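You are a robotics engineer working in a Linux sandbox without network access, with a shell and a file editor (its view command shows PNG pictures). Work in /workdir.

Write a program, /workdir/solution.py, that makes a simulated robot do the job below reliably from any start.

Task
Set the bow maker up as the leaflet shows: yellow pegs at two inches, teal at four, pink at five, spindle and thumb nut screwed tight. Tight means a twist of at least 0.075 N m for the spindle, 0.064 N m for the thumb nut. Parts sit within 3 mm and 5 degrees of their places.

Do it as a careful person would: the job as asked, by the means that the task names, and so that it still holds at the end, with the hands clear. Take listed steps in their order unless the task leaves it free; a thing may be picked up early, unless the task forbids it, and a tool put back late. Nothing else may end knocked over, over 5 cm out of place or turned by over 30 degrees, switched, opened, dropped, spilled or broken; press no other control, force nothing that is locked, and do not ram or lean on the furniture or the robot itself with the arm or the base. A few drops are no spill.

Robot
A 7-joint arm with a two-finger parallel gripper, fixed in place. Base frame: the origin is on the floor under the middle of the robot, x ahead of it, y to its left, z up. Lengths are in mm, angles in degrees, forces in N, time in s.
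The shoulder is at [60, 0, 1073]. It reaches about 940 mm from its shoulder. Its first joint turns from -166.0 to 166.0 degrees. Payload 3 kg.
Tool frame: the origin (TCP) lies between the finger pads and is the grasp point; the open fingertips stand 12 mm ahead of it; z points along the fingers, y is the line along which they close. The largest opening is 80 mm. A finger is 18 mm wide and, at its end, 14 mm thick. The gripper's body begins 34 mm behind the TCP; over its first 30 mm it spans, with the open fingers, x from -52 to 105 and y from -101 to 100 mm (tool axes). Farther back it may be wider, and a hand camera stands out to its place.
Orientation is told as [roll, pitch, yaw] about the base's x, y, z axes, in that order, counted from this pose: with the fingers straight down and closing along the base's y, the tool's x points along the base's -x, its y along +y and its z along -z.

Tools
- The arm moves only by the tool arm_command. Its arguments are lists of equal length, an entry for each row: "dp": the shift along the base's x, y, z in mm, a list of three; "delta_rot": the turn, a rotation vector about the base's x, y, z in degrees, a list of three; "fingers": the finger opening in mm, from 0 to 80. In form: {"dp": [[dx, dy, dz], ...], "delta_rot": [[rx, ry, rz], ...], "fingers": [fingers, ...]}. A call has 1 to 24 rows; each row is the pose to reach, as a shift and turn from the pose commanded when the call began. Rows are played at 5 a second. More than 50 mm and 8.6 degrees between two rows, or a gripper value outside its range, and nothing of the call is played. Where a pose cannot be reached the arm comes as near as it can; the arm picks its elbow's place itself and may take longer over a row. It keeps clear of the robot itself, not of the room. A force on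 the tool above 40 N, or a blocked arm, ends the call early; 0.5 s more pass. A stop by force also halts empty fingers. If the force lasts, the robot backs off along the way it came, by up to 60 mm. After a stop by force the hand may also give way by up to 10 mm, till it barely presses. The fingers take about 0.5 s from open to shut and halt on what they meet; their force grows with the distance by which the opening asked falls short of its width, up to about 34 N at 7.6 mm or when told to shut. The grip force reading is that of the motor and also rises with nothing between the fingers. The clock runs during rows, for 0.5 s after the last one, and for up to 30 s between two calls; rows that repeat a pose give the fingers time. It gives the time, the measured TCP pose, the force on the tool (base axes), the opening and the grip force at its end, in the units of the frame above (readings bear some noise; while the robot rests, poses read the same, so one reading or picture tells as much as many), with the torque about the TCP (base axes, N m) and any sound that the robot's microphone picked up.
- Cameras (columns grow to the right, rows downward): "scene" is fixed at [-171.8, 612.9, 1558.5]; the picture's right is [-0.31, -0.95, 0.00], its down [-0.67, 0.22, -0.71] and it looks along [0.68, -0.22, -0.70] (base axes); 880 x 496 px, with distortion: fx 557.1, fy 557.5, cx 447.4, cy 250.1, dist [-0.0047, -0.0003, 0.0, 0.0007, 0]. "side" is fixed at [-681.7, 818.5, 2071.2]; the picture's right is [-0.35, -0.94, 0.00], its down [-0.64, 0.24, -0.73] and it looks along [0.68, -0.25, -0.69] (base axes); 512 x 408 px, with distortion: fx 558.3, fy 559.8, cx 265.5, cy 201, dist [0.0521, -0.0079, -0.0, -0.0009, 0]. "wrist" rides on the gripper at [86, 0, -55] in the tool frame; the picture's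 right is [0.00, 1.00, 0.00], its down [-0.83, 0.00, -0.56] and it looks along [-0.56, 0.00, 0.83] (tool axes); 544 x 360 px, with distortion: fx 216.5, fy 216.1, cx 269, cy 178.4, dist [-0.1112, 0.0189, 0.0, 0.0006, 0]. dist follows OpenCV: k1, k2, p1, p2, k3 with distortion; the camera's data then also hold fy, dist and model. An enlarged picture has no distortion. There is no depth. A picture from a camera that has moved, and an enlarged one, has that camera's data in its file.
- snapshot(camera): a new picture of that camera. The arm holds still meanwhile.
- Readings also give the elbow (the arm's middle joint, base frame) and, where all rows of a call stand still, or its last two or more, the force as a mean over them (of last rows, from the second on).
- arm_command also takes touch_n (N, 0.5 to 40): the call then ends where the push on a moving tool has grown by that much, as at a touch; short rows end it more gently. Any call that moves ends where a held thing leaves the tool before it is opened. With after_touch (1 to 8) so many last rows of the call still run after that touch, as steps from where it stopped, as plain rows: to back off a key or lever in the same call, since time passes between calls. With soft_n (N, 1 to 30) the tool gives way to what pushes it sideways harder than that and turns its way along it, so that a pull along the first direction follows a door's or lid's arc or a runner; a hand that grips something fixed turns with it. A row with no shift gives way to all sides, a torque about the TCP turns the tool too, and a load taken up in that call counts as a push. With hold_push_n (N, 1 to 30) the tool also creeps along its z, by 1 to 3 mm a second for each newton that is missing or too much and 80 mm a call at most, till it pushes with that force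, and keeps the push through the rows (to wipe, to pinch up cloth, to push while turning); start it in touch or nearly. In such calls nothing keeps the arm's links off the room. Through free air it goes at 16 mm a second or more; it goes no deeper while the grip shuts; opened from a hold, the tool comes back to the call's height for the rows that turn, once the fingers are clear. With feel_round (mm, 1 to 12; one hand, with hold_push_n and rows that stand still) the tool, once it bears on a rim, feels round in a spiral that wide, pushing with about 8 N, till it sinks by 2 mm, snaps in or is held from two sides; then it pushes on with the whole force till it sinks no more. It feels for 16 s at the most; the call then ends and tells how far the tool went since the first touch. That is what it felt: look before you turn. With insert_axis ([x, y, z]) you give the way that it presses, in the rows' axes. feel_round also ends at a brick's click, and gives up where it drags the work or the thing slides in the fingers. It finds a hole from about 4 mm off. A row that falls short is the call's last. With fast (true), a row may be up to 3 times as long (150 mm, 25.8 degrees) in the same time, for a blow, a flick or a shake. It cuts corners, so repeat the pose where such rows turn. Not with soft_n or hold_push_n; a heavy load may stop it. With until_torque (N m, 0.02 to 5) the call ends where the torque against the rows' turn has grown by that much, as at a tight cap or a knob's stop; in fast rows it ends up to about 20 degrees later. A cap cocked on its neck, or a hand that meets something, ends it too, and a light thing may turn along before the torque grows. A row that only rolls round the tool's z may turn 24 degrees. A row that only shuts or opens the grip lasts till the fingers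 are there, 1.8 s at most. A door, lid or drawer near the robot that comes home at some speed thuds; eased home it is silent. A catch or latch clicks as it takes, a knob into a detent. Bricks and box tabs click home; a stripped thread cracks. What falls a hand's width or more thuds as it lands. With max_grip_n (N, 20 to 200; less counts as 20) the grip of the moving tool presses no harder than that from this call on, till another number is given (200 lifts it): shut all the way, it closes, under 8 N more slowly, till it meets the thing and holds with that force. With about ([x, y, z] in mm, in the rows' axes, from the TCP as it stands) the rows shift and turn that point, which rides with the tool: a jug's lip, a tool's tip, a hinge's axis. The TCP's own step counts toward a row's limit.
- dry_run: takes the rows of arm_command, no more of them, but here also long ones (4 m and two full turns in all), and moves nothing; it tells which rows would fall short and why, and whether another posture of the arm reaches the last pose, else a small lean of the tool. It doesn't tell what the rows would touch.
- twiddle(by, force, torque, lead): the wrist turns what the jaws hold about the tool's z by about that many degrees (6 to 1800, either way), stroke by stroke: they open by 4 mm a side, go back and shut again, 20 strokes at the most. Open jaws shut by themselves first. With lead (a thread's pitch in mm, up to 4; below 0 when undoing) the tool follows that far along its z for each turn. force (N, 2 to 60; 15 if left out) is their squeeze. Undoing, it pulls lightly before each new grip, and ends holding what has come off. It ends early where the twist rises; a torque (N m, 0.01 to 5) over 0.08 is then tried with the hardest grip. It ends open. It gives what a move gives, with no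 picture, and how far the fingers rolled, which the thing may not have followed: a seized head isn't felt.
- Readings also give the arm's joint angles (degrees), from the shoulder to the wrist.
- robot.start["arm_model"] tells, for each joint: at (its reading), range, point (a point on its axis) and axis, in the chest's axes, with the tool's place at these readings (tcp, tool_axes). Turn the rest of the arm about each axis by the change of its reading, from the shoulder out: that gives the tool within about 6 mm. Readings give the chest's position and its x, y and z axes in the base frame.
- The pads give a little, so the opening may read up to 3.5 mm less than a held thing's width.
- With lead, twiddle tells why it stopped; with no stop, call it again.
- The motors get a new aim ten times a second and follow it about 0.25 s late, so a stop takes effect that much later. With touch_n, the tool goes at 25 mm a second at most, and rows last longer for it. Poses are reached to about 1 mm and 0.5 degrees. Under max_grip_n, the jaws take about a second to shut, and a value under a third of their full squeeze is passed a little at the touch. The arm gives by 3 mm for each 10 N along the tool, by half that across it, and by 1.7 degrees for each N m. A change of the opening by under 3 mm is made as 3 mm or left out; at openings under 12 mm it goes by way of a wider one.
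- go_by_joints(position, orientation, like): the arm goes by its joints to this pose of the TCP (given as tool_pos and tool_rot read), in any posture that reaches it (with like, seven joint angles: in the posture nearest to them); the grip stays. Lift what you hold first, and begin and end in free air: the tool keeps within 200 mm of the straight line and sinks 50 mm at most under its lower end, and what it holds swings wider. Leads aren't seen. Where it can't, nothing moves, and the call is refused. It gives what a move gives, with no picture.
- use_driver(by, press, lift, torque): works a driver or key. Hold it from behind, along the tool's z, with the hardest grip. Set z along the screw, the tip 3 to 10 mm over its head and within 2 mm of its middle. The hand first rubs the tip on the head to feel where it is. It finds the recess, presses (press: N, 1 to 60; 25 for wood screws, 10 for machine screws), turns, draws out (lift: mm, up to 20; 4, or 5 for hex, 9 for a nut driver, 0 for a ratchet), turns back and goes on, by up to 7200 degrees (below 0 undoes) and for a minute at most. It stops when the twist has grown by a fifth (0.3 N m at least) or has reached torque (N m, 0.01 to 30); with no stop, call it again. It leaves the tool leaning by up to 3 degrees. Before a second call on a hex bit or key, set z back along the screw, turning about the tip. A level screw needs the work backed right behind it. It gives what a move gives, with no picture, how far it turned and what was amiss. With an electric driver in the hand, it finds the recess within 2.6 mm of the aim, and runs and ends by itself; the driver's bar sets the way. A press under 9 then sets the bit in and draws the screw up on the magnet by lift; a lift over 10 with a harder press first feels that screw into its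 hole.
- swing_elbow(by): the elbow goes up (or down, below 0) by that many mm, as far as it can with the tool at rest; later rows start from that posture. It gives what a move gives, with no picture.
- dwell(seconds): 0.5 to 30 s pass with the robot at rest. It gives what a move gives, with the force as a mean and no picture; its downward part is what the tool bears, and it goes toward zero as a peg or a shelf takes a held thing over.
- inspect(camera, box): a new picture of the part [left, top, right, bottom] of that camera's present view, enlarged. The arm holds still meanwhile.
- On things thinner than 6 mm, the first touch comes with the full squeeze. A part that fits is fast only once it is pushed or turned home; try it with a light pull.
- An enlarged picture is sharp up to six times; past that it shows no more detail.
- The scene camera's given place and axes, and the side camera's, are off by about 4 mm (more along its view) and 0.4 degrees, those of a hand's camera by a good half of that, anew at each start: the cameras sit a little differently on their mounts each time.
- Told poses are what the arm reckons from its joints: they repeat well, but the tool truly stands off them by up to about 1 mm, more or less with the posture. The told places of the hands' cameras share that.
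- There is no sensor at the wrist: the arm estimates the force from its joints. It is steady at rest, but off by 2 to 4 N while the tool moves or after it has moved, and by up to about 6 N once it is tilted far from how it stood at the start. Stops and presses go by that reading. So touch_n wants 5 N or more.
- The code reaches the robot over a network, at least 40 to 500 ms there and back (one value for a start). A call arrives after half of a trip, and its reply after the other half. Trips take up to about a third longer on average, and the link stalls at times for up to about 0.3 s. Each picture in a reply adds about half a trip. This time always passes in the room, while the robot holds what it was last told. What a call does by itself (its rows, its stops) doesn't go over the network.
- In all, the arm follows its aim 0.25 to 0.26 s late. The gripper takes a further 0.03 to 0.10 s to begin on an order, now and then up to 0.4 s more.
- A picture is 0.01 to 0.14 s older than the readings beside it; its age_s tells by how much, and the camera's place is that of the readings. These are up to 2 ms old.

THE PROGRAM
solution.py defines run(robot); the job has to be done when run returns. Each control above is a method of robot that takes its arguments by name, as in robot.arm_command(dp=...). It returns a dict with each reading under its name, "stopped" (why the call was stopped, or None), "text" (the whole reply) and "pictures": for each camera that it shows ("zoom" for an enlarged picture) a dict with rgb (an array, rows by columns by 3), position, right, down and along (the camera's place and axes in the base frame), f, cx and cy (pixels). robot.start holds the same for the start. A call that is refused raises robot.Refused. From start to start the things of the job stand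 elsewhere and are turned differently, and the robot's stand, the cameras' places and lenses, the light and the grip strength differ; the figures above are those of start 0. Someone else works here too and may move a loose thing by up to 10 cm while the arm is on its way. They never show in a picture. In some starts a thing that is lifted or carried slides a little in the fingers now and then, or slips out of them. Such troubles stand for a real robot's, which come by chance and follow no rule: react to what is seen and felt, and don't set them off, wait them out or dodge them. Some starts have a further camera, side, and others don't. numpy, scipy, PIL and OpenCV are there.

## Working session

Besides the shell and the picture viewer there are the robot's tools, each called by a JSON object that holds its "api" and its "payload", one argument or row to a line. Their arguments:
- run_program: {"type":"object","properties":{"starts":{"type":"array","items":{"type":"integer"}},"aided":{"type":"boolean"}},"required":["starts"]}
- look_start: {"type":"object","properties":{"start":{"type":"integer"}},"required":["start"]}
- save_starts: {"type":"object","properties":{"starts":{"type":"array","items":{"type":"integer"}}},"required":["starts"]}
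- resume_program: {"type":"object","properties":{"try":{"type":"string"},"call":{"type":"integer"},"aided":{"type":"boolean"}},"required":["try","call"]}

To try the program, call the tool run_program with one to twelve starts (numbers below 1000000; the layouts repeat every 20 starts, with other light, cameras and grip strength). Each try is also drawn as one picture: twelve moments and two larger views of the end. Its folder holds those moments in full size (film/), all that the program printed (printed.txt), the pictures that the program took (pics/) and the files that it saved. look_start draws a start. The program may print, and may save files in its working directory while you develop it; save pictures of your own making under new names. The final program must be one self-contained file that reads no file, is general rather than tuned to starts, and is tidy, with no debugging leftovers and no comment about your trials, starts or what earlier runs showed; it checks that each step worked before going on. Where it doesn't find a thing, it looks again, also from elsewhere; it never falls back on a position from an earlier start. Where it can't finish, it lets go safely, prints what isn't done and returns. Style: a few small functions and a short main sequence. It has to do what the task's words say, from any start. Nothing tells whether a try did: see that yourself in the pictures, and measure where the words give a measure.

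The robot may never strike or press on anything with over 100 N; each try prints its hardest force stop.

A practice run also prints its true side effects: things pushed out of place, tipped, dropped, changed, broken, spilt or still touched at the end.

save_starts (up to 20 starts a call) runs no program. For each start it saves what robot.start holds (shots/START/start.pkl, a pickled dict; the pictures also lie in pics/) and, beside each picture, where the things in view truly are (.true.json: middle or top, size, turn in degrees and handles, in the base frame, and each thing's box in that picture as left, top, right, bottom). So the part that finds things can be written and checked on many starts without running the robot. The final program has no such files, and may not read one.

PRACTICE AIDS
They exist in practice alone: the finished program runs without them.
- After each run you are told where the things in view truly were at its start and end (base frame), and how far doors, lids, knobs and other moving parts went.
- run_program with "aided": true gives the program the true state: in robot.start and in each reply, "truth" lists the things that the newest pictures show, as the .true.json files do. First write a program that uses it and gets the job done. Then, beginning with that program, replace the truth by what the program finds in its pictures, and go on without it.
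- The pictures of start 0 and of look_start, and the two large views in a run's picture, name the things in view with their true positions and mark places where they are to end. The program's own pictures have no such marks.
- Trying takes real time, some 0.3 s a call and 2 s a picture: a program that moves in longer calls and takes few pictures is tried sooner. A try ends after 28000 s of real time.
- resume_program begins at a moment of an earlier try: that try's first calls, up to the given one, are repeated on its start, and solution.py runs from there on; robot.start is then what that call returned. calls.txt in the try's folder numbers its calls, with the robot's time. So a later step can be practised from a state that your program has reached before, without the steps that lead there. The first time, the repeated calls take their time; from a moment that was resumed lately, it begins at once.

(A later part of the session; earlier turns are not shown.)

```bash
cd /workdir && wc -l src/*.py && ls runs | tail -20
```

```text
  100 src/10_geometry.py
  118 src/20_things.py
  127 src/25_kit.py
   62 src/30_view.py
  107 src/40_edges.py
  146 src/45_colour.py
  118 src/50_arm.py
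   94 src/55_cell.py
  203 src/60_survey.py
  257 src/70_plan.py
  195 src/80_handle.py
  160 src/90_main.py
 1687 total
024_start31
024_start32
024_start33
024_start34
024_start35
024_start36
024_start37
024_start38
025_start51
025_start52
025_start54
025_start57
025_start59
025_start61
026_start60
026_start65
026_start66
026_start73
026_start75
026_start83
```

```bash
cd /workdir && cat src/10_geometry.py src/20_things.py src/25_kit.py src/30_view.py
```

```text
"""Sets the bow maker up as its leaflet shows. Lengths are in mm, angles in degrees."""
import contextlib
import functools
import itertools
from dataclasses import dataclass, replace

import cv2
import numpy as np
from scipy.ndimage import gaussian_filter1d
from scipy.spatial.transform import Rotation


class Failure(Exception):
    """A step did not work."""


# ---------------------------------------------------------------- poses (4 x 4 matrices)

X, Y, Z = np.eye(3)


def pose(place=(0, 0, 0), turn=(0, 0, 0)):
    result = np.eye(4)
    result[:3, :3] = cv2.Rodrigues(np.radians(np.asarray(turn, float)))[0]
    result[:3, 3] = place
    return result


def spin(turn):
    return pose(turn=turn)


def placed(frame, place):
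    result = frame.copy()
    result[:3, 3] = place
    return result


def raised(frame, height):
    return pose(height * Z) @ frame


def inverse(frame):
    return np.linalg.inv(frame)


def apply(frame, points):
    return np.asarray(points, float) @ frame[:3, :3].T + frame[:3, 3]


def length(vectors):
    return np.linalg.norm(vectors, axis=-1)


def unit(vectors):
    return vectors / np.maximum(length(vectors), 1e-9)[..., None]


def heading(vector):
    return np.degrees(np.arctan2(vector[1], vector[0]))


def wrap(angle):
    return (angle + 180) % 360 - 180


def turn_of(frame):
    return Rotation.from_matrix(frame[:3, :3]).as_rotvec(degrees=True)


def turn_between(start, end):
    """The least turn that takes one direction to another."""
    axis = np.cross(start, end)
    return unit(axis) * np.degrees(np.arctan2(length(axis), start @ end))


def tilt_of(frame):
    return np.degrees(np.arccos(np.clip(frame[2, 2], -1, 1)))


def gap(frame, other):
    """How unlike two poses are, with a degree counting about one and a half millimetres."""
    return np.linalg.norm((frame - other) * [60, 60, 60, 1])


def grid(xs, ys, z=0.0):
    x, y = np.meshgrid(xs, ys)
    return np.stack([x, y, np.full(x.shape, z)], axis=-1)


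def circle(count):
    angles = np.arange(count) * 2 * np.pi / count
    return np.stack([np.cos(angles), np.sin(angles), 0 * angles], axis=-1)


def distinct(frames, apart):
    """These poses in their order, without those whose axes are not so far apart from an earlier one's."""
    while len(frames):
        yield frames[0]
        frames = frames[np.linalg.norm((frames - frames[0]) * [0, 0, 25, 1], axis=(1, 2)) > apart]
# ---------------------------------------------------------------- shapes

CORNERS = np.array(list(itertools.product((-1, 0, 1), repeat=3)))


@dataclass(frozen=True, eq=False)
class Solid:
    """A box, or a cylinder round z, in the axes of the thing that it belongs to."""
    middle: np.ndarray
    half: np.ndarray
    round: bool
    colour: str

    def distance(self, points):
        """How far points lie outside it."""
        local = np.abs(points - self.middle)
        if self.round:
            gaps = [np.hypot(local[..., 0], local[..., 1]) - self.half[0], local[..., 2] - self.half[2]]
        else:
            gaps = [local[..., axis] - self.half[axis] for axis in range(3)]
        return np.sqrt(sum(np.maximum(gap, 0) ** 2 for gap in gaps)) + np.minimum(np.maximum.reduce(gaps), 0)

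    def entry(self, eye, rays):
        """At which multiple of each ray from the eye it is met (infinity for a miss)."""
        start, rays = eye - self.middle, rays + 1e-9
        ends = (-self.half - start) / rays, (self.half - start) / rays
        near, far = np.minimum(*ends).max(-1), np.maximum(*ends).min(-1)
        if self.round:
            a, b = (rays[..., :2] ** 2).sum(-1), rays[..., :2] @ start[:2]
            root = np.sqrt(np.maximum(b * b - a * (start[:2] @ start[:2] - self.half[0] ** 2), 0))
            near, far = np.maximum(near, (-b - root) / a), np.minimum(far, (root - b) / a)
        return np.where((near < far) & (near > 0), near, np.inf)

    def edges(self, step, eye=None):
        """Points on its edges and their directions; a cylinder's flanks are those seen from the eye."""
        if self.round:
            radius, rise = self.half[0], self.half[2] * Z
            rim = circle(max(12 if eye is None else 36, int(2 * np.pi * radius / step)))
            points, along = [rim * radius - rise, rim * radius + rise], [np.cross(Z, rim)] * 2
            flanks = circle(8)
            if eye is not None:
                toward = (eye - self.middle) * [1, 1, 0]
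                angle = np.degrees(np.arccos(radius / max(length(toward), radius)))
                flanks = [apply(spin(side * angle * Z), unit(toward)) for side in (-1, 1)]
            lines = [(radius * flank, rise) for flank in flanks]
        else:
            points, along = [], []
            lines = [(np.roll([0, a, b], axis) * self.half, np.roll(X, axis) * self.half)
                     for axis in range(3) for a in (-1, 1) for b in (-1, 1)]
        for middle, reach in lines:
            shares = np.linspace(-1, 1, 2 * round(2 * length(reach) / step) + 1)[1::2]
            points.append(middle + shares[:, None] * reach)
            along.append(np.tile(unit(reach), (len(shares), 1)))
        return np.vstack(points) + self.middle, np.vstack(along)

    def wire(self):
        corners = np.zeros((0, 3)) if self.round else self.middle + self.half * CORNERS
        return np.vstack([self.edges(3 + self.half.max() / 12)[0], corners])

    def filling(self, count):
        """Up to so many points, spread evenly through it."""
        shares = (np.arange(count)[:, None] * [0.81917, 0.67104, 0.5497] + 0.5) % 1
        points = self.middle + (2 * shares - 1) * self.half
        return points[self.distance(points) < 0]


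def slab(xs, ys, zs, colour=""):
    return Solid(np.mean([xs, ys, zs], axis=1), np.ptp([xs, ys, zs], axis=1) / 2, False, colour)


def rod(width, zs, colour="", x=0.0, y=0.0):
    return Solid(np.array([x, y, np.mean(zs)]), np.array([width, width, np.ptp(zs)]) / 2, True, colour)


def hole(width, z, x=0.0, y=0.0):
    return rod(width, (z - 0.02, z + 0.02), "hole", x, y)


def bore(width, end):
    return hole(width, -end), hole(width, end)


@dataclass(eq=False)
class Thing:
    name: str
    solids: list
    frame: np.ndarray = None
    rests: tuple = ()       # its poses over whatever it can stand or lie on
    load: tuple = ()        # the look of what stands in it, to know it by
    margin: float = 0.0     # room to leave round it, on top of the usual
    homes: tuple = ()       # where it may stand: the name of a block or the board, and a pose on it
    flips: tuple = (0,)     # the turns about its x that its colours don't tell apart, though its edges do
    faces_robot: bool = False
    fixed: bool = False     # fitted to the board

    def at(self, frame):
        return replace(self, frame=frame)

    @property
    def place(self):
        return self.frame[:3, 3]

    @property
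    def body(self):
        return [solid for solid in self.solids if solid.colour != "hole"]

    def outline(self):
        return apply(self.frame, np.vstack([solid.wire for solid in self.body]))

    def distance(self, points):
        local = apply(inverse(self.frame), points)
        return np.minimum.reduce([solid.distance(local) for solid in self.body])

    def entries(self, eye, rays):
        back = inverse(self.frame)
        eye, rays = apply(back, eye), rays @ self.frame[:3, :3]
        return np.array([solid.entry(eye, rays) for solid in self.body])
# ---------------------------------------------------------------- the kit
# The board's axes: x along it, y away from its figures, z up, from the point on its top between the dowel holes.

INCH = 25.4
BOARD_HEIGHT, HOLE_DEPTH = 22.0, 16.0
PEG_INCHES = {"yellow": 2, "teal": 4, "pink": 5}
PEG_HOLES = [(side * inches * INCH, 0.0) for side in (-1, 1) for inches in (2, 3, 4, 5)]
DOWEL_HOLES = [(0.0, 10.5), (0.0, -10.5)]
SOCKETS = list(itertools.product((-21, 21), (-66, -22, 22, 66)))
INSERT, SLOT = (-210.0, -6.0), (-160.0, -6.0)
BOARD = [slab((-252, 148), (-51, 39), (-BOARD_HEIGHT, 0), "wood"),
         *(slab((x - 11, x + 11), (-73, 61), (-BOARD_HEIGHT, -19)) for x in (-204, 100)),
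         slab((-163.6, -156.4), (-18.5, 6.5), (-0.52, -0.48), "hole"), hole(15, 0, *INSERT),
         *(hole(12.5, -0.5, *at) for at in PEG_HOLES), *(hole(10.5, -0.5, *at) for at in DOWEL_HOLES)]


@dataclass(eq=False)
class Part(Thing):
    width: float = 0.0      # between the fingers
    holds: tuple = ()       # where it is taken, along its axis
    seat: tuple = ()        # where it belongs, in the board's axes
    squeeze: float = 200.0  # the hardest grip that it bears, in newtons
    pitch: float = 0.0      # of its thread, if it has one
    release: float = 0.0    # how far above its seat the fingers let go of it
    two_ended: bool = True  # it fits either way up
    done: bool = False

    @property
    def is_ring(self):
        return any(solid.colour == "hole" and solid.round for solid in self.solids)


def standing(height):
    return pose(height * Z)


def lying(height, tilt=90):
    return pose(height * Z, tilt * Y)


def resting(thing, tilt):
    """The thing's pose, tilted so far, over the top that it touches."""
    return lying(-thing.at(spin(tilt * Y)).outline()[:, 2].min(), tilt)


def surroundings():
    leaflet = [slab((-210, 210), (0, 3), (0, 302), "print"),
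               *(slab((-210, 210), (3, 135 - 0.45 * z), (z, z + 75)) for z in (0, 75, 150, 225))]
    return [Thing("leaflet", leaflet, rests=(spin(-14 * X),), margin=6, faces_robot=True),
            Thing("peg block", [slab((-40, 40), (-88, 88), (-8, 8), "wood")], rests=(standing(8),),
                  load=[rod(12, (8, 58), "yellow teal pink dowel", *at) for at in SOCKETS]),
            Thing("spindle block", [slab((-40, 40), (-70, 70), (-8, 8), "wood"), rod(10.6, (8, 24), "wood", 0, -44),
                                    hole(9, 8, 0, 44)], rests=(standing(8),),
                  load=[rod(44, (16, 20), "cork", 0, -44), slab((-12, 12), (-1, 5), (8, 78), "white")])]


def peg_holes(height):
    return [("board", pose((*at, height))) for at in PEG_HOLES[1::2] + PEG_HOLES[::2]]


def pin(name, colour, width, tall, at):
    half = tall / 2
    sockets = [("peg block", pose((*socket, half - 4))) for socket in SOCKETS]
    return Part(name, [rod(width - 0.2, (0.8 - half, half - 0.8), colour)], rests=(standing(half), lying(width / 2)),
                width=width, holds=(half - 13, half - 7, half - 22), seat=(*at, half - HOLE_DEPTH),
                homes=peg_holes(half - HOLE_DEPTH) + sockets)


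def parts_in_order():
    spindle = [rod(27.6, (-6, 6), "brass"), rod(12, (6, 61), "steel glare brown"),
               rod(7.5, (-15, -6), "steel"), rod(5.6, (61, 74), "steel")]
    reel = [rod(52, (-19, 19), "ribbon white glare"), *bore(13.2, 20),
            rod(55.2, (-20, -19), "white glare"), rod(55.2, (19, 20), "white glare")]
    guide = [slab((-3, 3), (-12, 12), (-41, 41), "white glare"),
             *(slab((face - 0.02, face + 0.02), (-3, 3), (-8, 33), "hole") for face in (-3, 3))]
    return [
        Part("spindle", spindle, rests=(standing(15), standing(6), lying(14.5, 98)), homes=peg_holes(6),
             width=12, holds=(50, 38, 24, 56), seat=(*INSERT, 6), pitch=1.25, release=8, two_ended=False),
        Part("cork washer", [rod(43.8, (-2, 2), "cork"), *bore(14, 2)], rests=(standing(2),), squeeze=20, release=34,
             width=44, holds=(7.5, 9.5, 11.4), seat=(*INSERT, 14), homes=[("spindle block", pose((0, -44, 18)))]),
        Part("reel", reel, rests=(standing(20), lying(27.5)), width=55, holds=(18, 8), seat=(*INSERT, 36),
             squeeze=20),
        Part("wooden disc", [rod(37.8, (-5, 5), "brown"), *bore(13.2, 4.5)], rests=(standing(5), lying(19)),
             width=38, holds=(9.5, 11.5), seat=(*INSERT, 61)),
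        Part("thumb nut", [rod(25.8, (-7, 7), "brass"), *bore(6.5, 6.5)], rests=(standing(7), lying(13)),
             width=26, holds=(8, 10), seat=(*INSERT, 75.4), pitch=1, release=6, two_ended=False),
        Part("ribbon guide", guide, rests=(standing(41), lying(12) @ spin(90 * Z), lying(3)),
             width=24, holds=(28, 35, 18), seat=(*SLOT, 41 - HOLE_DEPTH), two_ended=False, flips=(0, 180),
             homes=[("spindle block", pose((0, 2, 37), 90 * Z))]),
        *(pin(f"{which} dowel", "dowel", 10, 110, at) for which, at in zip(("far", "near"), DOWEL_HOLES)),
        *(pin(f"{which} {colour} peg", colour, 12, 62, (side * inches * INCH, 0))
          for colour, inches in PEG_INCHES.items() for which, side in (("left", -1), ("right", 1)))]


# ---------------------------------------------------------------- the hand, in the tool's axes

SHOULDER = np.array([60.0, 0.0, 1073.0])
DOWN = spin(180 * Y)
OPEN = 80.0
CAMERA = pose((85.6, 0, -54.7), -34.2 * Y) @ spin(90 * Z)
HAND_BODY = [slab((-24, 24), (-105, 105), (-70, -32.5)), slab((-35, 35), (-105, 105), (-108, -62)),
             slab((-56, -25), (-20, 20), (-82, -41)), slab((70, 112), (-17, 17), (-88, -44)),
             slab((28, 78), (-17, 17), (-108, -65)), rod(98, (-150, -108)), rod(150, (-290, -150))]
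FINGER = ((9, (0, 14), (-7, 12)), (10, (4, 21), (-17, -7)), (11, (9, 27), (-34, -17)))   # y counts from its pad


@functools.cache
def hand_solids(opening):
    return HAND_BODY + [slab((-half, half), side * (opening / 2 + np.array(ys)), zs)
                        for side in (-1, 1) for half, ys, zs in FINGER]


def fingertips(opening):
    return grid((-9, 9), (-14 - opening / 2, 14 + opening / 2), 12).reshape(-1, 3)


def wrist_of(tool):
    """Where the forearm ends, in the tool's axes."""
    return 88 * unit(apply(inverse(tool), SHOULDER) * [1, 1, 0]) - 207 * Z


def hand(tool, opening):
    """The hand with the wrist, which bulges out to the left."""
    wrist = wrist_of(tool)
    joint = [rod(width, (z - half, z + half), "", x, y) for x, y, z in (wrist, wrist + 0.7 * np.cross(Z, wrist))
             for width, half in ((136, 25), (96, 50))]
    return Thing("hand", hand_solids(round(opening)) + joint, tool)
# ---------------------------------------------------------------- pictures

class View:
    """A picture with its camera's pose (axes: right, down, along)."""

    def __init__(self, picture, frame=None, hand=None):
        self.picture, self.hand = picture, hand
        self.rgb = np.asarray(picture["rgb"], np.float32)
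        self.size = np.array(self.rgb.shape[1::-1])
        self.frame = self.told_frame() if frame is None else frame

    def told_frame(self):
        axes = np.array([self.picture[name] for name in ("right", "down", "along")]).T
        return pose(self.picture["position"], turn_of(axes))

    @property
    def eye(self):
        return self.frame[:3, 3]

    def project(self, points):
        lens = self.picture
        local = (np.asarray(points, float) - self.eye) @ self.frame[:3, :3]
        flat = local[..., :2] / np.maximum(local[..., 2:], 1e-3)
        if "dist" in lens:
            k1, k2, p1, p2, k3 = lens["dist"]
            flat = np.clip(flat, -9, 9)
            r2 = np.minimum((flat ** 2).sum(-1, keepdims=True), 3.5)
            flat = (flat * (1 + r2 * (k1 + r2 * (k2 + r2 * k3)))
                    + 2 * flat.prod(-1, keepdims=True) * [p1, p2] + (r2 + 2 * flat ** 2) * [p2, p1])
        return flat * [lens["f"], lens.get("fy", lens["f"])] + [lens["cx"], lens["cy"]]

    def rays(self, pixels):
        lens = self.picture
        matrix = np.array([[lens["f"], 0, lens["cx"]], [0, lens.get("fy", lens["f"]), lens["cy"]], [0, 0, 1]], float)
        flat = cv2.undistortPoints(pixels.reshape(-1, 1, 2), matrix, np.array(lens.get("dist", [0] * 5), float))
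        return unit(np.insert(flat.reshape(pixels.shape), 2, 1, axis=-1)) @ self.frame[:3, :3].T

    def scale(self, points):
        """Pixels to the millimetre at these points."""
        return self.picture["f"] / np.maximum((points - self.eye) @ self.frame[:3, 2], 1)

    def contains(self, pixels, border=1):
        return ((pixels >= border) & (pixels <= self.size - 1 - border)).all(-1)

    def hidden(self, points, things):
        rays = points - self.eye
        first = np.min([thing.entries(self.eye, rays).min(0) for thing in things], axis=0)
        return (1 - first) * length(rays) > 1.0

    def box_round(self, points):
        """The part of the picture to enlarge so that it shows these points."""
        pixels = np.clip(self.project(points).reshape(-1, 2), 0, self.size)
        low, high = pixels.min(0), pixels.max(0)
        half = self.size / 2 * np.clip(((high - low) / self.size).max(), 1 / 6, 1)
        middle = np.clip((low + high) / 2, half, self.size - half)
        return [int(round(edge)) for edge in (*(middle - half), *(middle + half))]


def sample(image, pixels):
    """The image's values at a two-dimensional array of pixel places."""
    pixels = np.clip(pixels, -9, 9000).astype(np.float32)
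    return cv2.remap(image, pixels, None, cv2.INTER_LINEAR, borderMode=cv2.BORDER_REPLICATE)
```

```bash
cd /workdir && cat src/40_edges.py src/45_colour.py src/50_arm.py src/55_cell.py
```

```text
# ---------------------------------------------------------------- fitting a shape to the edges in pictures

def outline_in(view, thing, others):
    """The points of the thing's edges that the view shows, with the directions along them and outward."""
    eye = apply(inverse(thing.frame), view.eye)
    solids = [solid for solid in thing.solids if solid.colour]
    points, along = zip(*(solid.edges(np.clip(solid.half.max() / 20, 1.2, 6), eye) for solid in solids))
    outward = [(each - solid.middle) / np.maximum(solid.half, 1) for each, solid in zip(points, solids)]
    points, along, outward = (np.vstack(each) @ thing.frame[:3, :3].T for each in (points, along, outward))
    points += thing.place
    seen = view.contains(view.project(points), 4) & ~view.hidden(points, [thing, *others])
    return points[seen], along[seen], outward[seen]


class Trace:
    """The visible outline of a thing in a view, and the edges of the picture that lie near each of its points."""

    def __init__(self, view, thing, others, reach):
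        self.points, along, outward = outline_in(view, thing, [view.hand, *others])
        self.across = unit(np.cross(along, self.points - view.eye))
        self.across *= np.where((self.across * outward).sum(-1, keepdims=True) < 0, -1, 1)
        self.offsets = self.strengths = np.zeros((0, 5))
        self.pixel = 1 / view.scale(self.points)
        if len(self.points):
            self.find_edges(view, along, reach)

    def find_edges(self, view, along, reach):
        step = max(np.median(self.pixel) / 2, 0.07)
        offsets = step * np.arange(-int(reach / step) - 4, int(reach / step) + 5)
        lines = self.points[:, None] + offsets[:, None] * self.across[:, None]
        colours = np.mean([sample(view.rgb, view.project(lines + shift * max(0.3, 1.5 * step) * along[:, None]))
                           for shift in range(-2, 3)], axis=0)
        change = length(gaussian_filter1d(colours, 2.0, axis=1, order=1, mode="nearest") @ CONTRAST.T)
        before, here, after = change[:, :-2], change[:, 1:-1], change[:, 2:]
        contrast = here / (colours[:, 1:-1].mean(-1) + 25) * ((here > before) & (here >= after))
        exact = offsets[1:-1] + step * (after - before) / np.maximum(2 * (2 * here - before - after), 1e-6)
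        best = np.argsort(-contrast, axis=1)[:, :5]
        self.offsets = np.take_along_axis(exact, best, 1)
        self.strengths = 1 - np.exp(-(np.take_along_axis(contrast, best, 1) / 0.025) ** 2)

    def slopes(self, frame):
        """How far each point moves across its edge for a shift along, or a turn about, the axes of a frame."""
        moments = np.cross(self.points - frame[:3, 3], self.across)
        return np.hstack([self.across @ frame[:3, :3], np.radians(moments @ frame[:3, :3])])


CONTRAST = np.array([[0.33, 0.33, 0.33], [1.8, -1.8, 0], [0.6, 0.6, -1.2]])
OUTLINE_DOUBT = 0.12


def align(traces, slopes, doubt, blur):
    """The change, of about the size of the doubt, that lays the outlines on the edges, and the share that then fits."""
    offsets, strengths, pixel = (np.concatenate([getattr(trace, name) for trace in traces])
                                 for name in ("offsets", "strengths", "pixel"))
    if len(offsets) < 12:
        return 0 * doubt, 0.0
    slopes = np.insert(np.vstack(slopes) * doubt, 0, OUTLINE_DOUBT, axis=1)

    def matches(change, width):
        misses = offsets - (slopes @ change)[:, None]
        return strengths * np.exp(-0.5 * (misses / np.maximum(width, 0.6 * pixel)[:, None]) ** 2)

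    trials = np.random.default_rng(0).normal(size=(400, len(doubt) + 1)) * np.linspace(0, 1.2, 400)[:, None] ** 0.5
    change = max(trials, key=lambda trial: matches(trial, blur).max(1).mean() - 0.003 * trial @ trial)
    for width in np.geomspace(1.5 * blur, blur / 2, 12):
        match = matches(change, width)
        weights = match.max(1) / np.maximum(width, 0.6 * pixel) ** 2
        aims = offsets[np.arange(len(match)), match.argmax(1)]
        weighted = slopes.T * weights * 20 / len(match)
        change = np.linalg.solve(weighted @ slopes + np.eye(len(change)), weighted @ aims)
    return change[1:] * doubt, matches(change, blur).max(1).mean()


def fit(thing, views, others, doubt, pivot=None):
    """The thing's pose by the views, and how well it fits. The doubt is that of its shift and turn at the pivot."""
    doubt = np.array(doubt, float)
    pivot = pose(thing.place) if pivot is None else pivot
    for blur, share in ((max(doubt[:3].max() / 3, 0.5), 1.0), (0.4, 0.4)):
        traces = [Trace(view, thing, others, 7 * blur) for view in views]
        change, quality = align(traces, [trace.slopes(pivot) for trace in traces], share * doubt, blur)
        thing = thing.at(pivot @ pose(change[:3], change[3:]) @ inverse(pivot) @ thing.frame)
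    return thing.frame, quality


def sweep(thing, view, spread, pivot, count=12000):
    """Out of many poses round the thing's own, those whose outlines run most along edges of the picture."""
    changes = np.random.default_rng(0).uniform(-1, 1, (count, 6)) * np.linspace(0.3, 2.6, count)[:, None] * spread
    moves = np.tile(np.eye(4), (count, 1, 1))
    moves[:, :3, 3], moves[:, :3, :3] = changes[:, :3], Rotation.from_rotvec(changes[:, 3:], degrees=True).as_matrix()
    moves = pivot @ moves @ inverse(pivot)
    points, along, _ = outline_in(view, thing, [])
    some = np.linspace(0, len(points) - 1, 90).astype(int)
    pixels, ahead = (view.project(each[some] @ moves[:, :3, :3].transpose(0, 2, 1) + moves[:, None, :3, 3])
                     for each in (points, points + along))
    normals = unit(ahead - pixels) @ [1j, -1]
    edges = sample(edge_field(view, view.scale(thing.place)), pixels) @ [1, 1j] * view.contains(pixels)
    frames = moves[np.argsort(-(edges / normals ** 2).real.mean(-1))] @ thing.frame
    return distinct(frames, 4)


def edge_field(view, scale):
    """At each pixel, the direction across the edges within a millimetre or so, with its angle doubled."""
    smooth = cv2.GaussianBlur(view.rgb, (0, 0), max(1, 0.3 * scale))
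    down, right = np.gradient(smooth @ CONTRAST.T, axis=(0, 1)) / (smooth.mean(-1, keepdims=True) + 25) * scale
    field = ((right + 1j * down) ** 2).sum(-1)
    field /= abs(field) + 0.1 ** 2
    return cv2.GaussianBlur(np.dstack([field.real, field.imag]).astype(np.float32), (0, 0), 0.7 * scale)
# ---------------------------------------------------------------- finding a shape by its colours
# A tint is log(red / green), log(blue / green) and log(brightness), each less that of the table top.

TINTS = {"table": [((0.005, 0.005, 0), (0.055, 0.075, 0.9))],
         "print": [((0.12, 0.09, 0.1), (0.06, 0.08, 0.7)), ((0.22, -0.1, -0.3), (0.13, 0.25, 0.6))],
         "wood": [((0.27, -0.13, 0.05), (0.07, 0.09, 0.6))],
         "cork": [((0.29, -0.04, 0.1), (0.09, 0.08, 0.45))],
         "white": [((0.12, 0.1, 0.3), (0.07, 0.08, 0.6)), ((0.18, 0.02, 0.05), (0.06, 0.08, 0.5))],
         "glare": [((0, 0.17, 0.55), (0.13, 0.1, 0.45))],
         "ribbon": [((0.7, 0.32, -0.4), (0.45, 0.22, 0.6))],
         "steel": [((0.12, 0.08, -0.1), (0.085, 0.1, 0.6))],
         "brown": [((0.37, -0.08, -0.55), (0.1, 0.13, 0.45)), ((0.27, 0.05, -0.1), (0.09, 0.08, 0.35))],
         "dowel": [((0.37, -0.2, -0.95), (0.14, 0.13, 0.45))],
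         "brass": [((0.31, -0.6, -0.3), (0.16, 0.3, 0.8))],
         "yellow": [((0.33, -1.1, -0.3), (0.1, 0.55, 0.7))],
         "teal": [((-0.6, 0.11, -0.5), (0.47, 0.13, 0.6))],
         "pink": [((0.59, 0.3, 0), (0.14, 0.2, 0.5))]}


def tint_of(rgb):
    shade = np.log(rgb + 10)
    return np.stack([shade[..., 0] - shade[..., 1], shade[..., 2] - shade[..., 1], shade.mean(-1)], axis=-1)


def likeness(tints, colour):
    """How much tints look like a colour, from 0 to 1; not a number where there is no colour to go by."""
    if not colour:
        return np.full(tints.shape[:-1], np.nan, np.float32)
    gaps = np.min([(((tints - mean) / span) ** 2).sum(-1) for name in colour.split() for mean, span in TINTS[name]], 0)
    return np.float16(1 / (1 + gaps ** 2))


class Evidence:
    """Where a view shows a colour, or a change, that the things already known don't account for."""

    def __init__(self, view, table_tint, known, earlier=None):
        self.view = view
        self.tints = tint_of(cv2.GaussianBlur(view.rgb, (0, 0), 0.8)) - table_tint
        self.likeness = functools.cache(functools.partial(likeness, self.tints))
        self.rays = np.float32(view.rays(grid(*(np.arange(0.0, size) for size in view.size))[..., :2].copy()))
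        self.depth = np.full(self.tints.shape[:2], 1e4, np.float32)
        self.expected = likeness(self.tints, "")
        self.old_depth, self.change = self.compare(*earlier) if earlier else (0 * self.depth,) * 2
        for thing in (view.hand, *known):
            self.account_for(thing)

    def compare(self, view, tints, depth):
        """For each pixel, its depth in an earlier view from the same place, and how much it has changed since."""
        pixels = view.project(self.view.eye + 300 * self.rays)
        shift = self.tints - sample(tints, pixels)
        change = length((shift - np.median(shift, axis=(0, 1))) * [2, 1.3, 1])
        return sample(depth, pixels), np.clip(3 * change - 0.55, -0.3, 0.45)

    def render(self, thing):
        """The box round the thing, and in it its depth and how much the picture looks like it."""
        corners = np.vstack([solid.middle + solid.half * CORNERS for solid in thing.body])
        pixels = np.clip(self.view.project(apply(thing.frame, corners)), 2, self.view.size).astype(int)
        (left, top), (right, bottom) = pixels.min(0) - 2, pixels.max(0) + 3
        box = np.s_[top:bottom, left:right]
        depths = thing.entries(self.view.eye, self.rays[box])
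        looks = np.float32([self.likeness(solid.colour)[box] for solid in thing.body])
        return box, depths.min(0), np.take_along_axis(looks, depths.argmin(0)[None], 0)[0]

    def account_for(self, thing):
        box, depth, looks = self.render(thing)
        nearer, as_before = depth < self.depth[box], abs(depth - self.old_depth[box]) < 4
        expected = np.maximum(looks, 0.3) - as_before * self.change[box]
        self.depth[box][nearer], self.expected[box][nearer] = depth[nearer], expected[nearer]

    def gain(self, thing):
        """How many more pixels the thing accounts for than it contradicts, and how many it covers."""
        box, depth, looks = self.render(thing)
        support = (looks - self.expected[box])[depth < self.depth[box]]
        return np.array([np.nansum(support), np.isfinite(support).sum()])

    def shows(self, thing):
        """Of the pixels in which nothing hides a known thing, how many look like it, and how many there are."""
        box, depth, looks = self.render(thing)
        looks = looks[depth < self.depth[box] + 0.1]
        return np.array([np.nansum(looks), np.isfinite(looks).sum()])

    def support(self, points, colour):
        """The weighted support for each row of points being of that colour, and the weight."""
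        pixels = self.view.project(points)
        column, row = np.moveaxis(np.clip(pixels + 0.5, 0, self.view.size - 1).astype(int), -1, 0)
        support = self.likeness(colour)[row, column] - self.expected[row, column]
        in_sight = self.view.contains(pixels) & (length(points - self.view.eye) < self.depth[row, column] + 2)
        weights = self.view.scale(points) * (in_sight & np.isfinite(support))
        return np.array([np.nansum(support * weights, -1), weights.sum(-1)])


def gain(thing, evidence):
    return sum(each.gain(thing) for each in evidence)


def presence(thing, evidence):
    """How well the views bear out that the thing is there, from -1 to 1."""
    explained, covered = gain(thing, evidence)
    return explained / (covered + 20)


def is_gone(thing, evidence):
    alike, covered = sum(each.shows(thing) for each in evidence)
    return alike < 0.17 * covered - 25


def likely_poses(thing, rest, floor, evidence):
    """A rough search for the thing, resting in this way on any point of the floor."""
    core, size = thing.body[0], max(solid.half.max() for solid in thing.body)
    probes = (floor + rest[:3, 3])[:, None] + 0.6 * core.half[:2].min() * circle(4)
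    support, weight = sum(each.support(probes, core.colour) for each in evidence)
    seeds = floor[np.argsort(-support / (weight + 1))[:int(100 + size ** 2 / 3)]][::1 + int(size / 30) ** 2]
    turns = [0] if tilt_of(rest) < 1 and core.round else range(0, 360, 12)
    frames = np.array([pose(seed, turn * Z) @ rest for seed in seeds for turn in turns])
    if thing.faces_robot:
        frames = frames[(frames[:, :3, 1] * unit(frames[:, :3, 3] * [1, 1, 0])).sum(-1) > 0.3]
    areas = np.array([solid.half.prod() ** (2 / 3) for solid in thing.body])
    support, weight = sum(each.support(solid.filling(count) @ frames[:, :3, :3].transpose(0, 2, 1)
                                       + frames[:, None, :3, 3], solid.colour) for each in evidence
                          for solid, count in zip(thing.body, 1 + (50 * areas / areas.sum()).astype(int)))
    return distinct(frames[np.argsort(-support / (weight + 8))], 20)


def search(thing, rests, floor, evidence):
    """For each of these ways to rest, the pose in which the thing accounts for most of what the views show."""
    thing = replace(thing, solids=[solid for solid in (*thing.body, *thing.load) if solid.colour])
    for rest in rests:
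        rough = itertools.islice(likely_poses(thing, rest, floor, evidence), 3)
        found = [climb(thing.at(frame), evidence) for frame in rough]
        if found:
            yield max(found, key=lambda each: gain(each, evidence)[0] * abs(presence(each, evidence))).frame


def climb(thing, evidence):
    size = max(solid.half.max() for solid in thing.body)
    stride, best = 2 + size / 10, gain(thing, evidence)[0]
    while stride > 0.9:
        before = best
        for x, y, turn in stride * np.vstack([np.eye(3), -np.eye(3)]):
            moved = thing.at(placed(spin(np.degrees(turn / size) * Z) @ thing.frame, thing.place + [x, y, 0]))
            explained = gain(moved, evidence)[0]
            if explained > best + 0.1:
                thing, best = moved, explained
        if best == before:
            stride /= 2
    return thing
# ---------------------------------------------------------------- the arm

UPPER_ARM, FOREARM = 327.0, 393.0
MID_ROLL = 45.0     # the tool's yaw, counted from its bearing, with the last joint in the middle of its range


def bearing(tool):
    return heading(tool[:3, 3] - 207 * tool[:3, 2] - SHOULDER)


def lean_and_roll(tool):
    """The turn that tilts the tool from upright, and about how far its last joint is from the middle."""
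    lean = turn_between(-Z, tool[:3, 2])
    return lean, wrap(heading(-(spin(-lean) @ tool)[:3, 0]) - bearing(tool) - MID_ROLL)


def upright(place, roll=0.0):
    return pose(place, (heading(place - SHOULDER) + MID_ROLL + roll) * Z) @ DOWN


def stretch(tool):
    return length(apply(tool, wrist_of(tool)) - SHOULDER)


def wrist_bend(tool):
    """About how far the fingers point below the line of the forearm. Near zero, the wrist may flip over."""
    reach, span = unit(apply(tool, wrist_of(tool)) - SHOULDER), stretch(tool)
    forearm = np.arcsin(-reach[2]) + np.arccos((span ** 2 + FOREARM ** 2 - UPPER_ARM ** 2) / (2 * span * FOREARM))
    return np.degrees(np.arctan2(-tool[2, 2], tool[:2, 2] @ unit(reach[:2])) - forearm) - 12


def pressing(tool, force):
    """Where to aim so as to press down at this pose: under load the arm gives way upward and outward."""
    outward = unit((tool[:3, 3] - SHOULDER) * [1, 1, 0])
    return pose(-(3 + 0.7 * force) * Z - 0.2 * max(0, force - 9) * outward) @ tool


def between(start, end, step=40.0, turn=7.5):
    """Poses on the straight way from one to another, turning the way that the last joint allows."""
    (lean, roll), (end_lean, end_roll) = lean_and_roll(start), lean_and_roll(end)
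    yaw = end_roll - roll + wrap(bearing(end) - bearing(start))
    yaw = wrap(yaw) if abs(yaw) > 335 else yaw
    shift = end[:3, 3] - start[:3, 3]
    count = 1 + int(max(length(shift) / step, (abs(yaw) + length(end_lean - lean)) / turn))
    return [placed(spin(lean + share * (end_lean - lean)) @ spin(share * yaw * Z) @ spin(-lean) @ start,
                   start[:3, 3] + share * shift) for share in np.arange(1, count + 1) / count]


class Arm:
    def __init__(self, robot):
        self.robot, self.opening, self.is_shut = robot, OPEN, False
        self.held = self.grip = None    # the part in the fingers, and the tool's pose in that part's axes
        self.note(robot.start)

    def note(self, reply):
        turn = Rotation.from_euler("xyz", reply["tool_rot"], degrees=True).as_rotvec(degrees=True)
        self.tool = pose(reply["tool_pos"], turn) @ DOWN
        self.width, self.joints = reply["gripper_width"], reply["joint angles"]
        if self.held:
            self.held.frame = self.tool @ inverse(self.grip)
            if self.width < 2:
                lost, self.held = self.held, None
                lost.frame = None
                raise Failure(f"the {lost.name} slipped out of the fingers")
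        return reply["stopped"]

    def rows(self, path):
        turns = [0 * Z]
        for tool in path:
            turn = turn_of(tool @ inverse(self.tool))
            turns.append(min(turn, turn - 360 * unit(turn), key=lambda each: length(each - turns[-1])))
        return dict(dp=[(tool[:3, 3] - self.tool[:3, 3]).tolist() for tool in path],
                    delta_rot=[turn.tolist() for turn in turns[1:]],
                    fingers=[0.0 if self.is_shut else float(self.opening)] * len(path))

    def follow(self, path, **options):
        """Go through these poses, and tell why that stopped early, if it did."""
        for first in range(0, len(path), 22):
            if first and gap(self.tool, path[first - 1]) > 7:
                return "out of reach"
            stopped = self.note(self.robot.arm_command(**self.rows(path[first:first + 22]), **options))
            if stopped:
                return stopped

    def move(self, goal, step=40.0):
        stopped = self.follow(between(self.tool, goal, step) + [goal])
        if not stopped and gap(self.tool, goal) > 2.5:
            stopped = self.follow(between(self.tool, goal, step) + [goal])
        if stopped or gap(self.tool, goal) > 7:
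            raise Failure(f"the arm stopped short: {stopped or 'out of reach'}")

    def feel(self, goal, force=8.0, step=4.0):
        """Go slowly, and tell whether something was in the way."""
        return bool(self.follow(between(self.tool, goal, step), touch_n=force))

    def can_follow(self, stops):
        for turn in (20, 30, 45, 60):
            path = [tool for leg in zip([self.tool, *stops], stops) for tool in between(*leg, 8 * turn, turn)]
            if len(path) <= 24:
                break
        return not self.robot.dry_run(**self.rows(path[:24])).get("would fall short")

    def straighten(self, goal):
        """Go to a pose in free air, with the elbow up and the wrist the usual way round."""
        angles = Rotation.from_matrix((goal @ DOWN)[:3, :3]).as_euler("xyz", degrees=True)
        self.note(self.robot.go_by_joints(position=goal[:3, 3].tolist(), orientation=angles.tolist(),
                                          like=[float(bearing(goal)), -20, 0, 135, 0, 65, 0]))

    def back_off(self, distance):
        self.move(self.tool @ pose(-distance * Z), step=20)

    def open(self, opening):
        self.held, self.opening, self.is_shut = None, min(opening, OPEN), False
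        self.follow([self.tool])

    def shut(self, force):
        self.is_shut = True
        self.follow([self.tool] * 2, max_grip_n=force)
# ---------------------------------------------------------------- what is known of the workplace

class Cell:
    def __init__(self, robot):
        self.robot, self.arm = robot, Arm(robot)
        self.mount, self.lens, self.table_tint, self.first_sight = CAMERA, None, None, []
        self.board, self.table, self.walls = Thing("board", BOARD), Thing("table", []), Thing("walls", [], margin=10)
        self.parts, self.mishaps = parts_in_order(), []     # mishaps: the tool's poses where something failed
        self.loose = {thing.name: thing for thing in surroundings() + sorted(
            self.parts, key=lambda part: (not part.homes, -sum(solid.half.prod() for solid in part.body)))}

    def things(self, *but):
        """All things whose places are known."""
        return [thing for thing in (self.board, self.table, self.walls, *self.loose.values())
                if thing.frame is not None and thing not in but]

    def homes(self, thing):
        """The poses in which it can stand in a hole or on a post."""
        bases = {base.name: base.frame for base in self.things()}
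        return [bases[name] @ home for name, home in thing.homes if name in bases]

    def seat(self, part):
        return self.board.frame @ pose(part.seat)

    def view(self, points=None):
        """A picture by the hand's camera, enlarged round these points if any are given."""
        camera, fingers = self.arm.tool @ self.mount, hand(self.arm.tool, self.arm.width)
        if points is None or self.lens is None:
            picture = self.lens = self.robot.snapshot(camera="wrist")["pictures"]["wrist"]
        if points is not None:
            box = View(self.lens, camera).box_round(points)
            picture = self.robot.inspect(camera="wrist", box=box)["pictures"]["zoom"]
        return View(picture, camera, fingers)

    def close_up(self, thing, border=10.0):
        return self.view(thing.outline()[::3, None] + border * CORNERS)


# ---------------------------------------------------------------- keeping clear of things

class Room:
    """The obstacles, ready for asking how far something stays from them."""

    def __init__(self, things):
        self.things = things
        self.broad = [thing for thing in things if thing.body[0].half[:2].max() > 15]
        outlines = [thing.outline() for thing in things]
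        self.points = np.vstack(outlines)
        self.margins = np.repeat([thing.margin for thing in things], [len(outline) for outline in outlines])

    def clearance(self, mover):
        outline = mover.outline()
        near = ((self.points > outline.min(0) - 30) & (self.points < outline.max(0) + 30)).all(-1)
        return min((mover.distance(self.points[near]) - self.margins[near]).min(initial=20),
                   *(thing.distance(outline).min() - thing.margin for thing in self.broad))

    def hides(self, eye, point):
        return any(thing.entries(eye, point - eye).min() < 0.97 for thing in self.things)


def travel(cell, goal):
    """Take the hand, with what it holds, to a pose by the lowest way that is clear."""
    arm, room = cell.arm, Room(cell.things(cell.arm.held))

    def clearance(tool):
        under_way = min(gap(tool, arm.tool), gap(tool, goal))
        movers = [hand(tool, arm.width if arm.held else arm.opening)]
        if arm.held:
            movers += [arm.held.at(raised(tool, -sag) @ inverse(arm.grip)) for sag in (0, min(under_way / 2, 18))]
        return min(map(room.clearance, movers)) + max(0, 10 - under_way / 5)

    best, route = min(0, clearance(arm.tool)) - 0.5, None
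    for stops in routes(cell, arm.tool, goal):
        least = min(clearance(tool) for leg in zip([arm.tool, *stops], stops) for tool in between(*leg, step=15))
        if least > best and arm.can_follow(stops):
            best, route = least, stops
        if best > 8:
            break
    if route is None:
        raise Failure("there is no clear way for the hand")
    for stop in route:
        arm.move(stop, step=15 if arm.held else 40)


def routes(cell, start, goal):
    """Ever higher ways between two poses: straight across, or round by the front of the board."""
    ends = apply(inverse(cell.board.frame), [start[:3, 3], goal[:3, 3]])
    front = apply(cell.board.frame, [np.clip(ends[:, 0].mean(), -200, 100), -70, 0])
    for lift in (0, 20, 40, 60, 85, 110, 140, 180, 230, 300):
        height = min(start[2, 3], goal[2, 3]) + lift
        up, over = (raised(tool, max(0, height - tool[2, 3])) for tool in (start, goal))
        detour = [placed(tool, [*front[:2], height]) for tool in (start, goal)]
        for stops in ([up, over], [up, *detour, over])[:1 + (lift > 100)]:
            yield [stop for stop in stops if min(gap(stop, start), gap(stop, goal)) > 1] + [goal]
```

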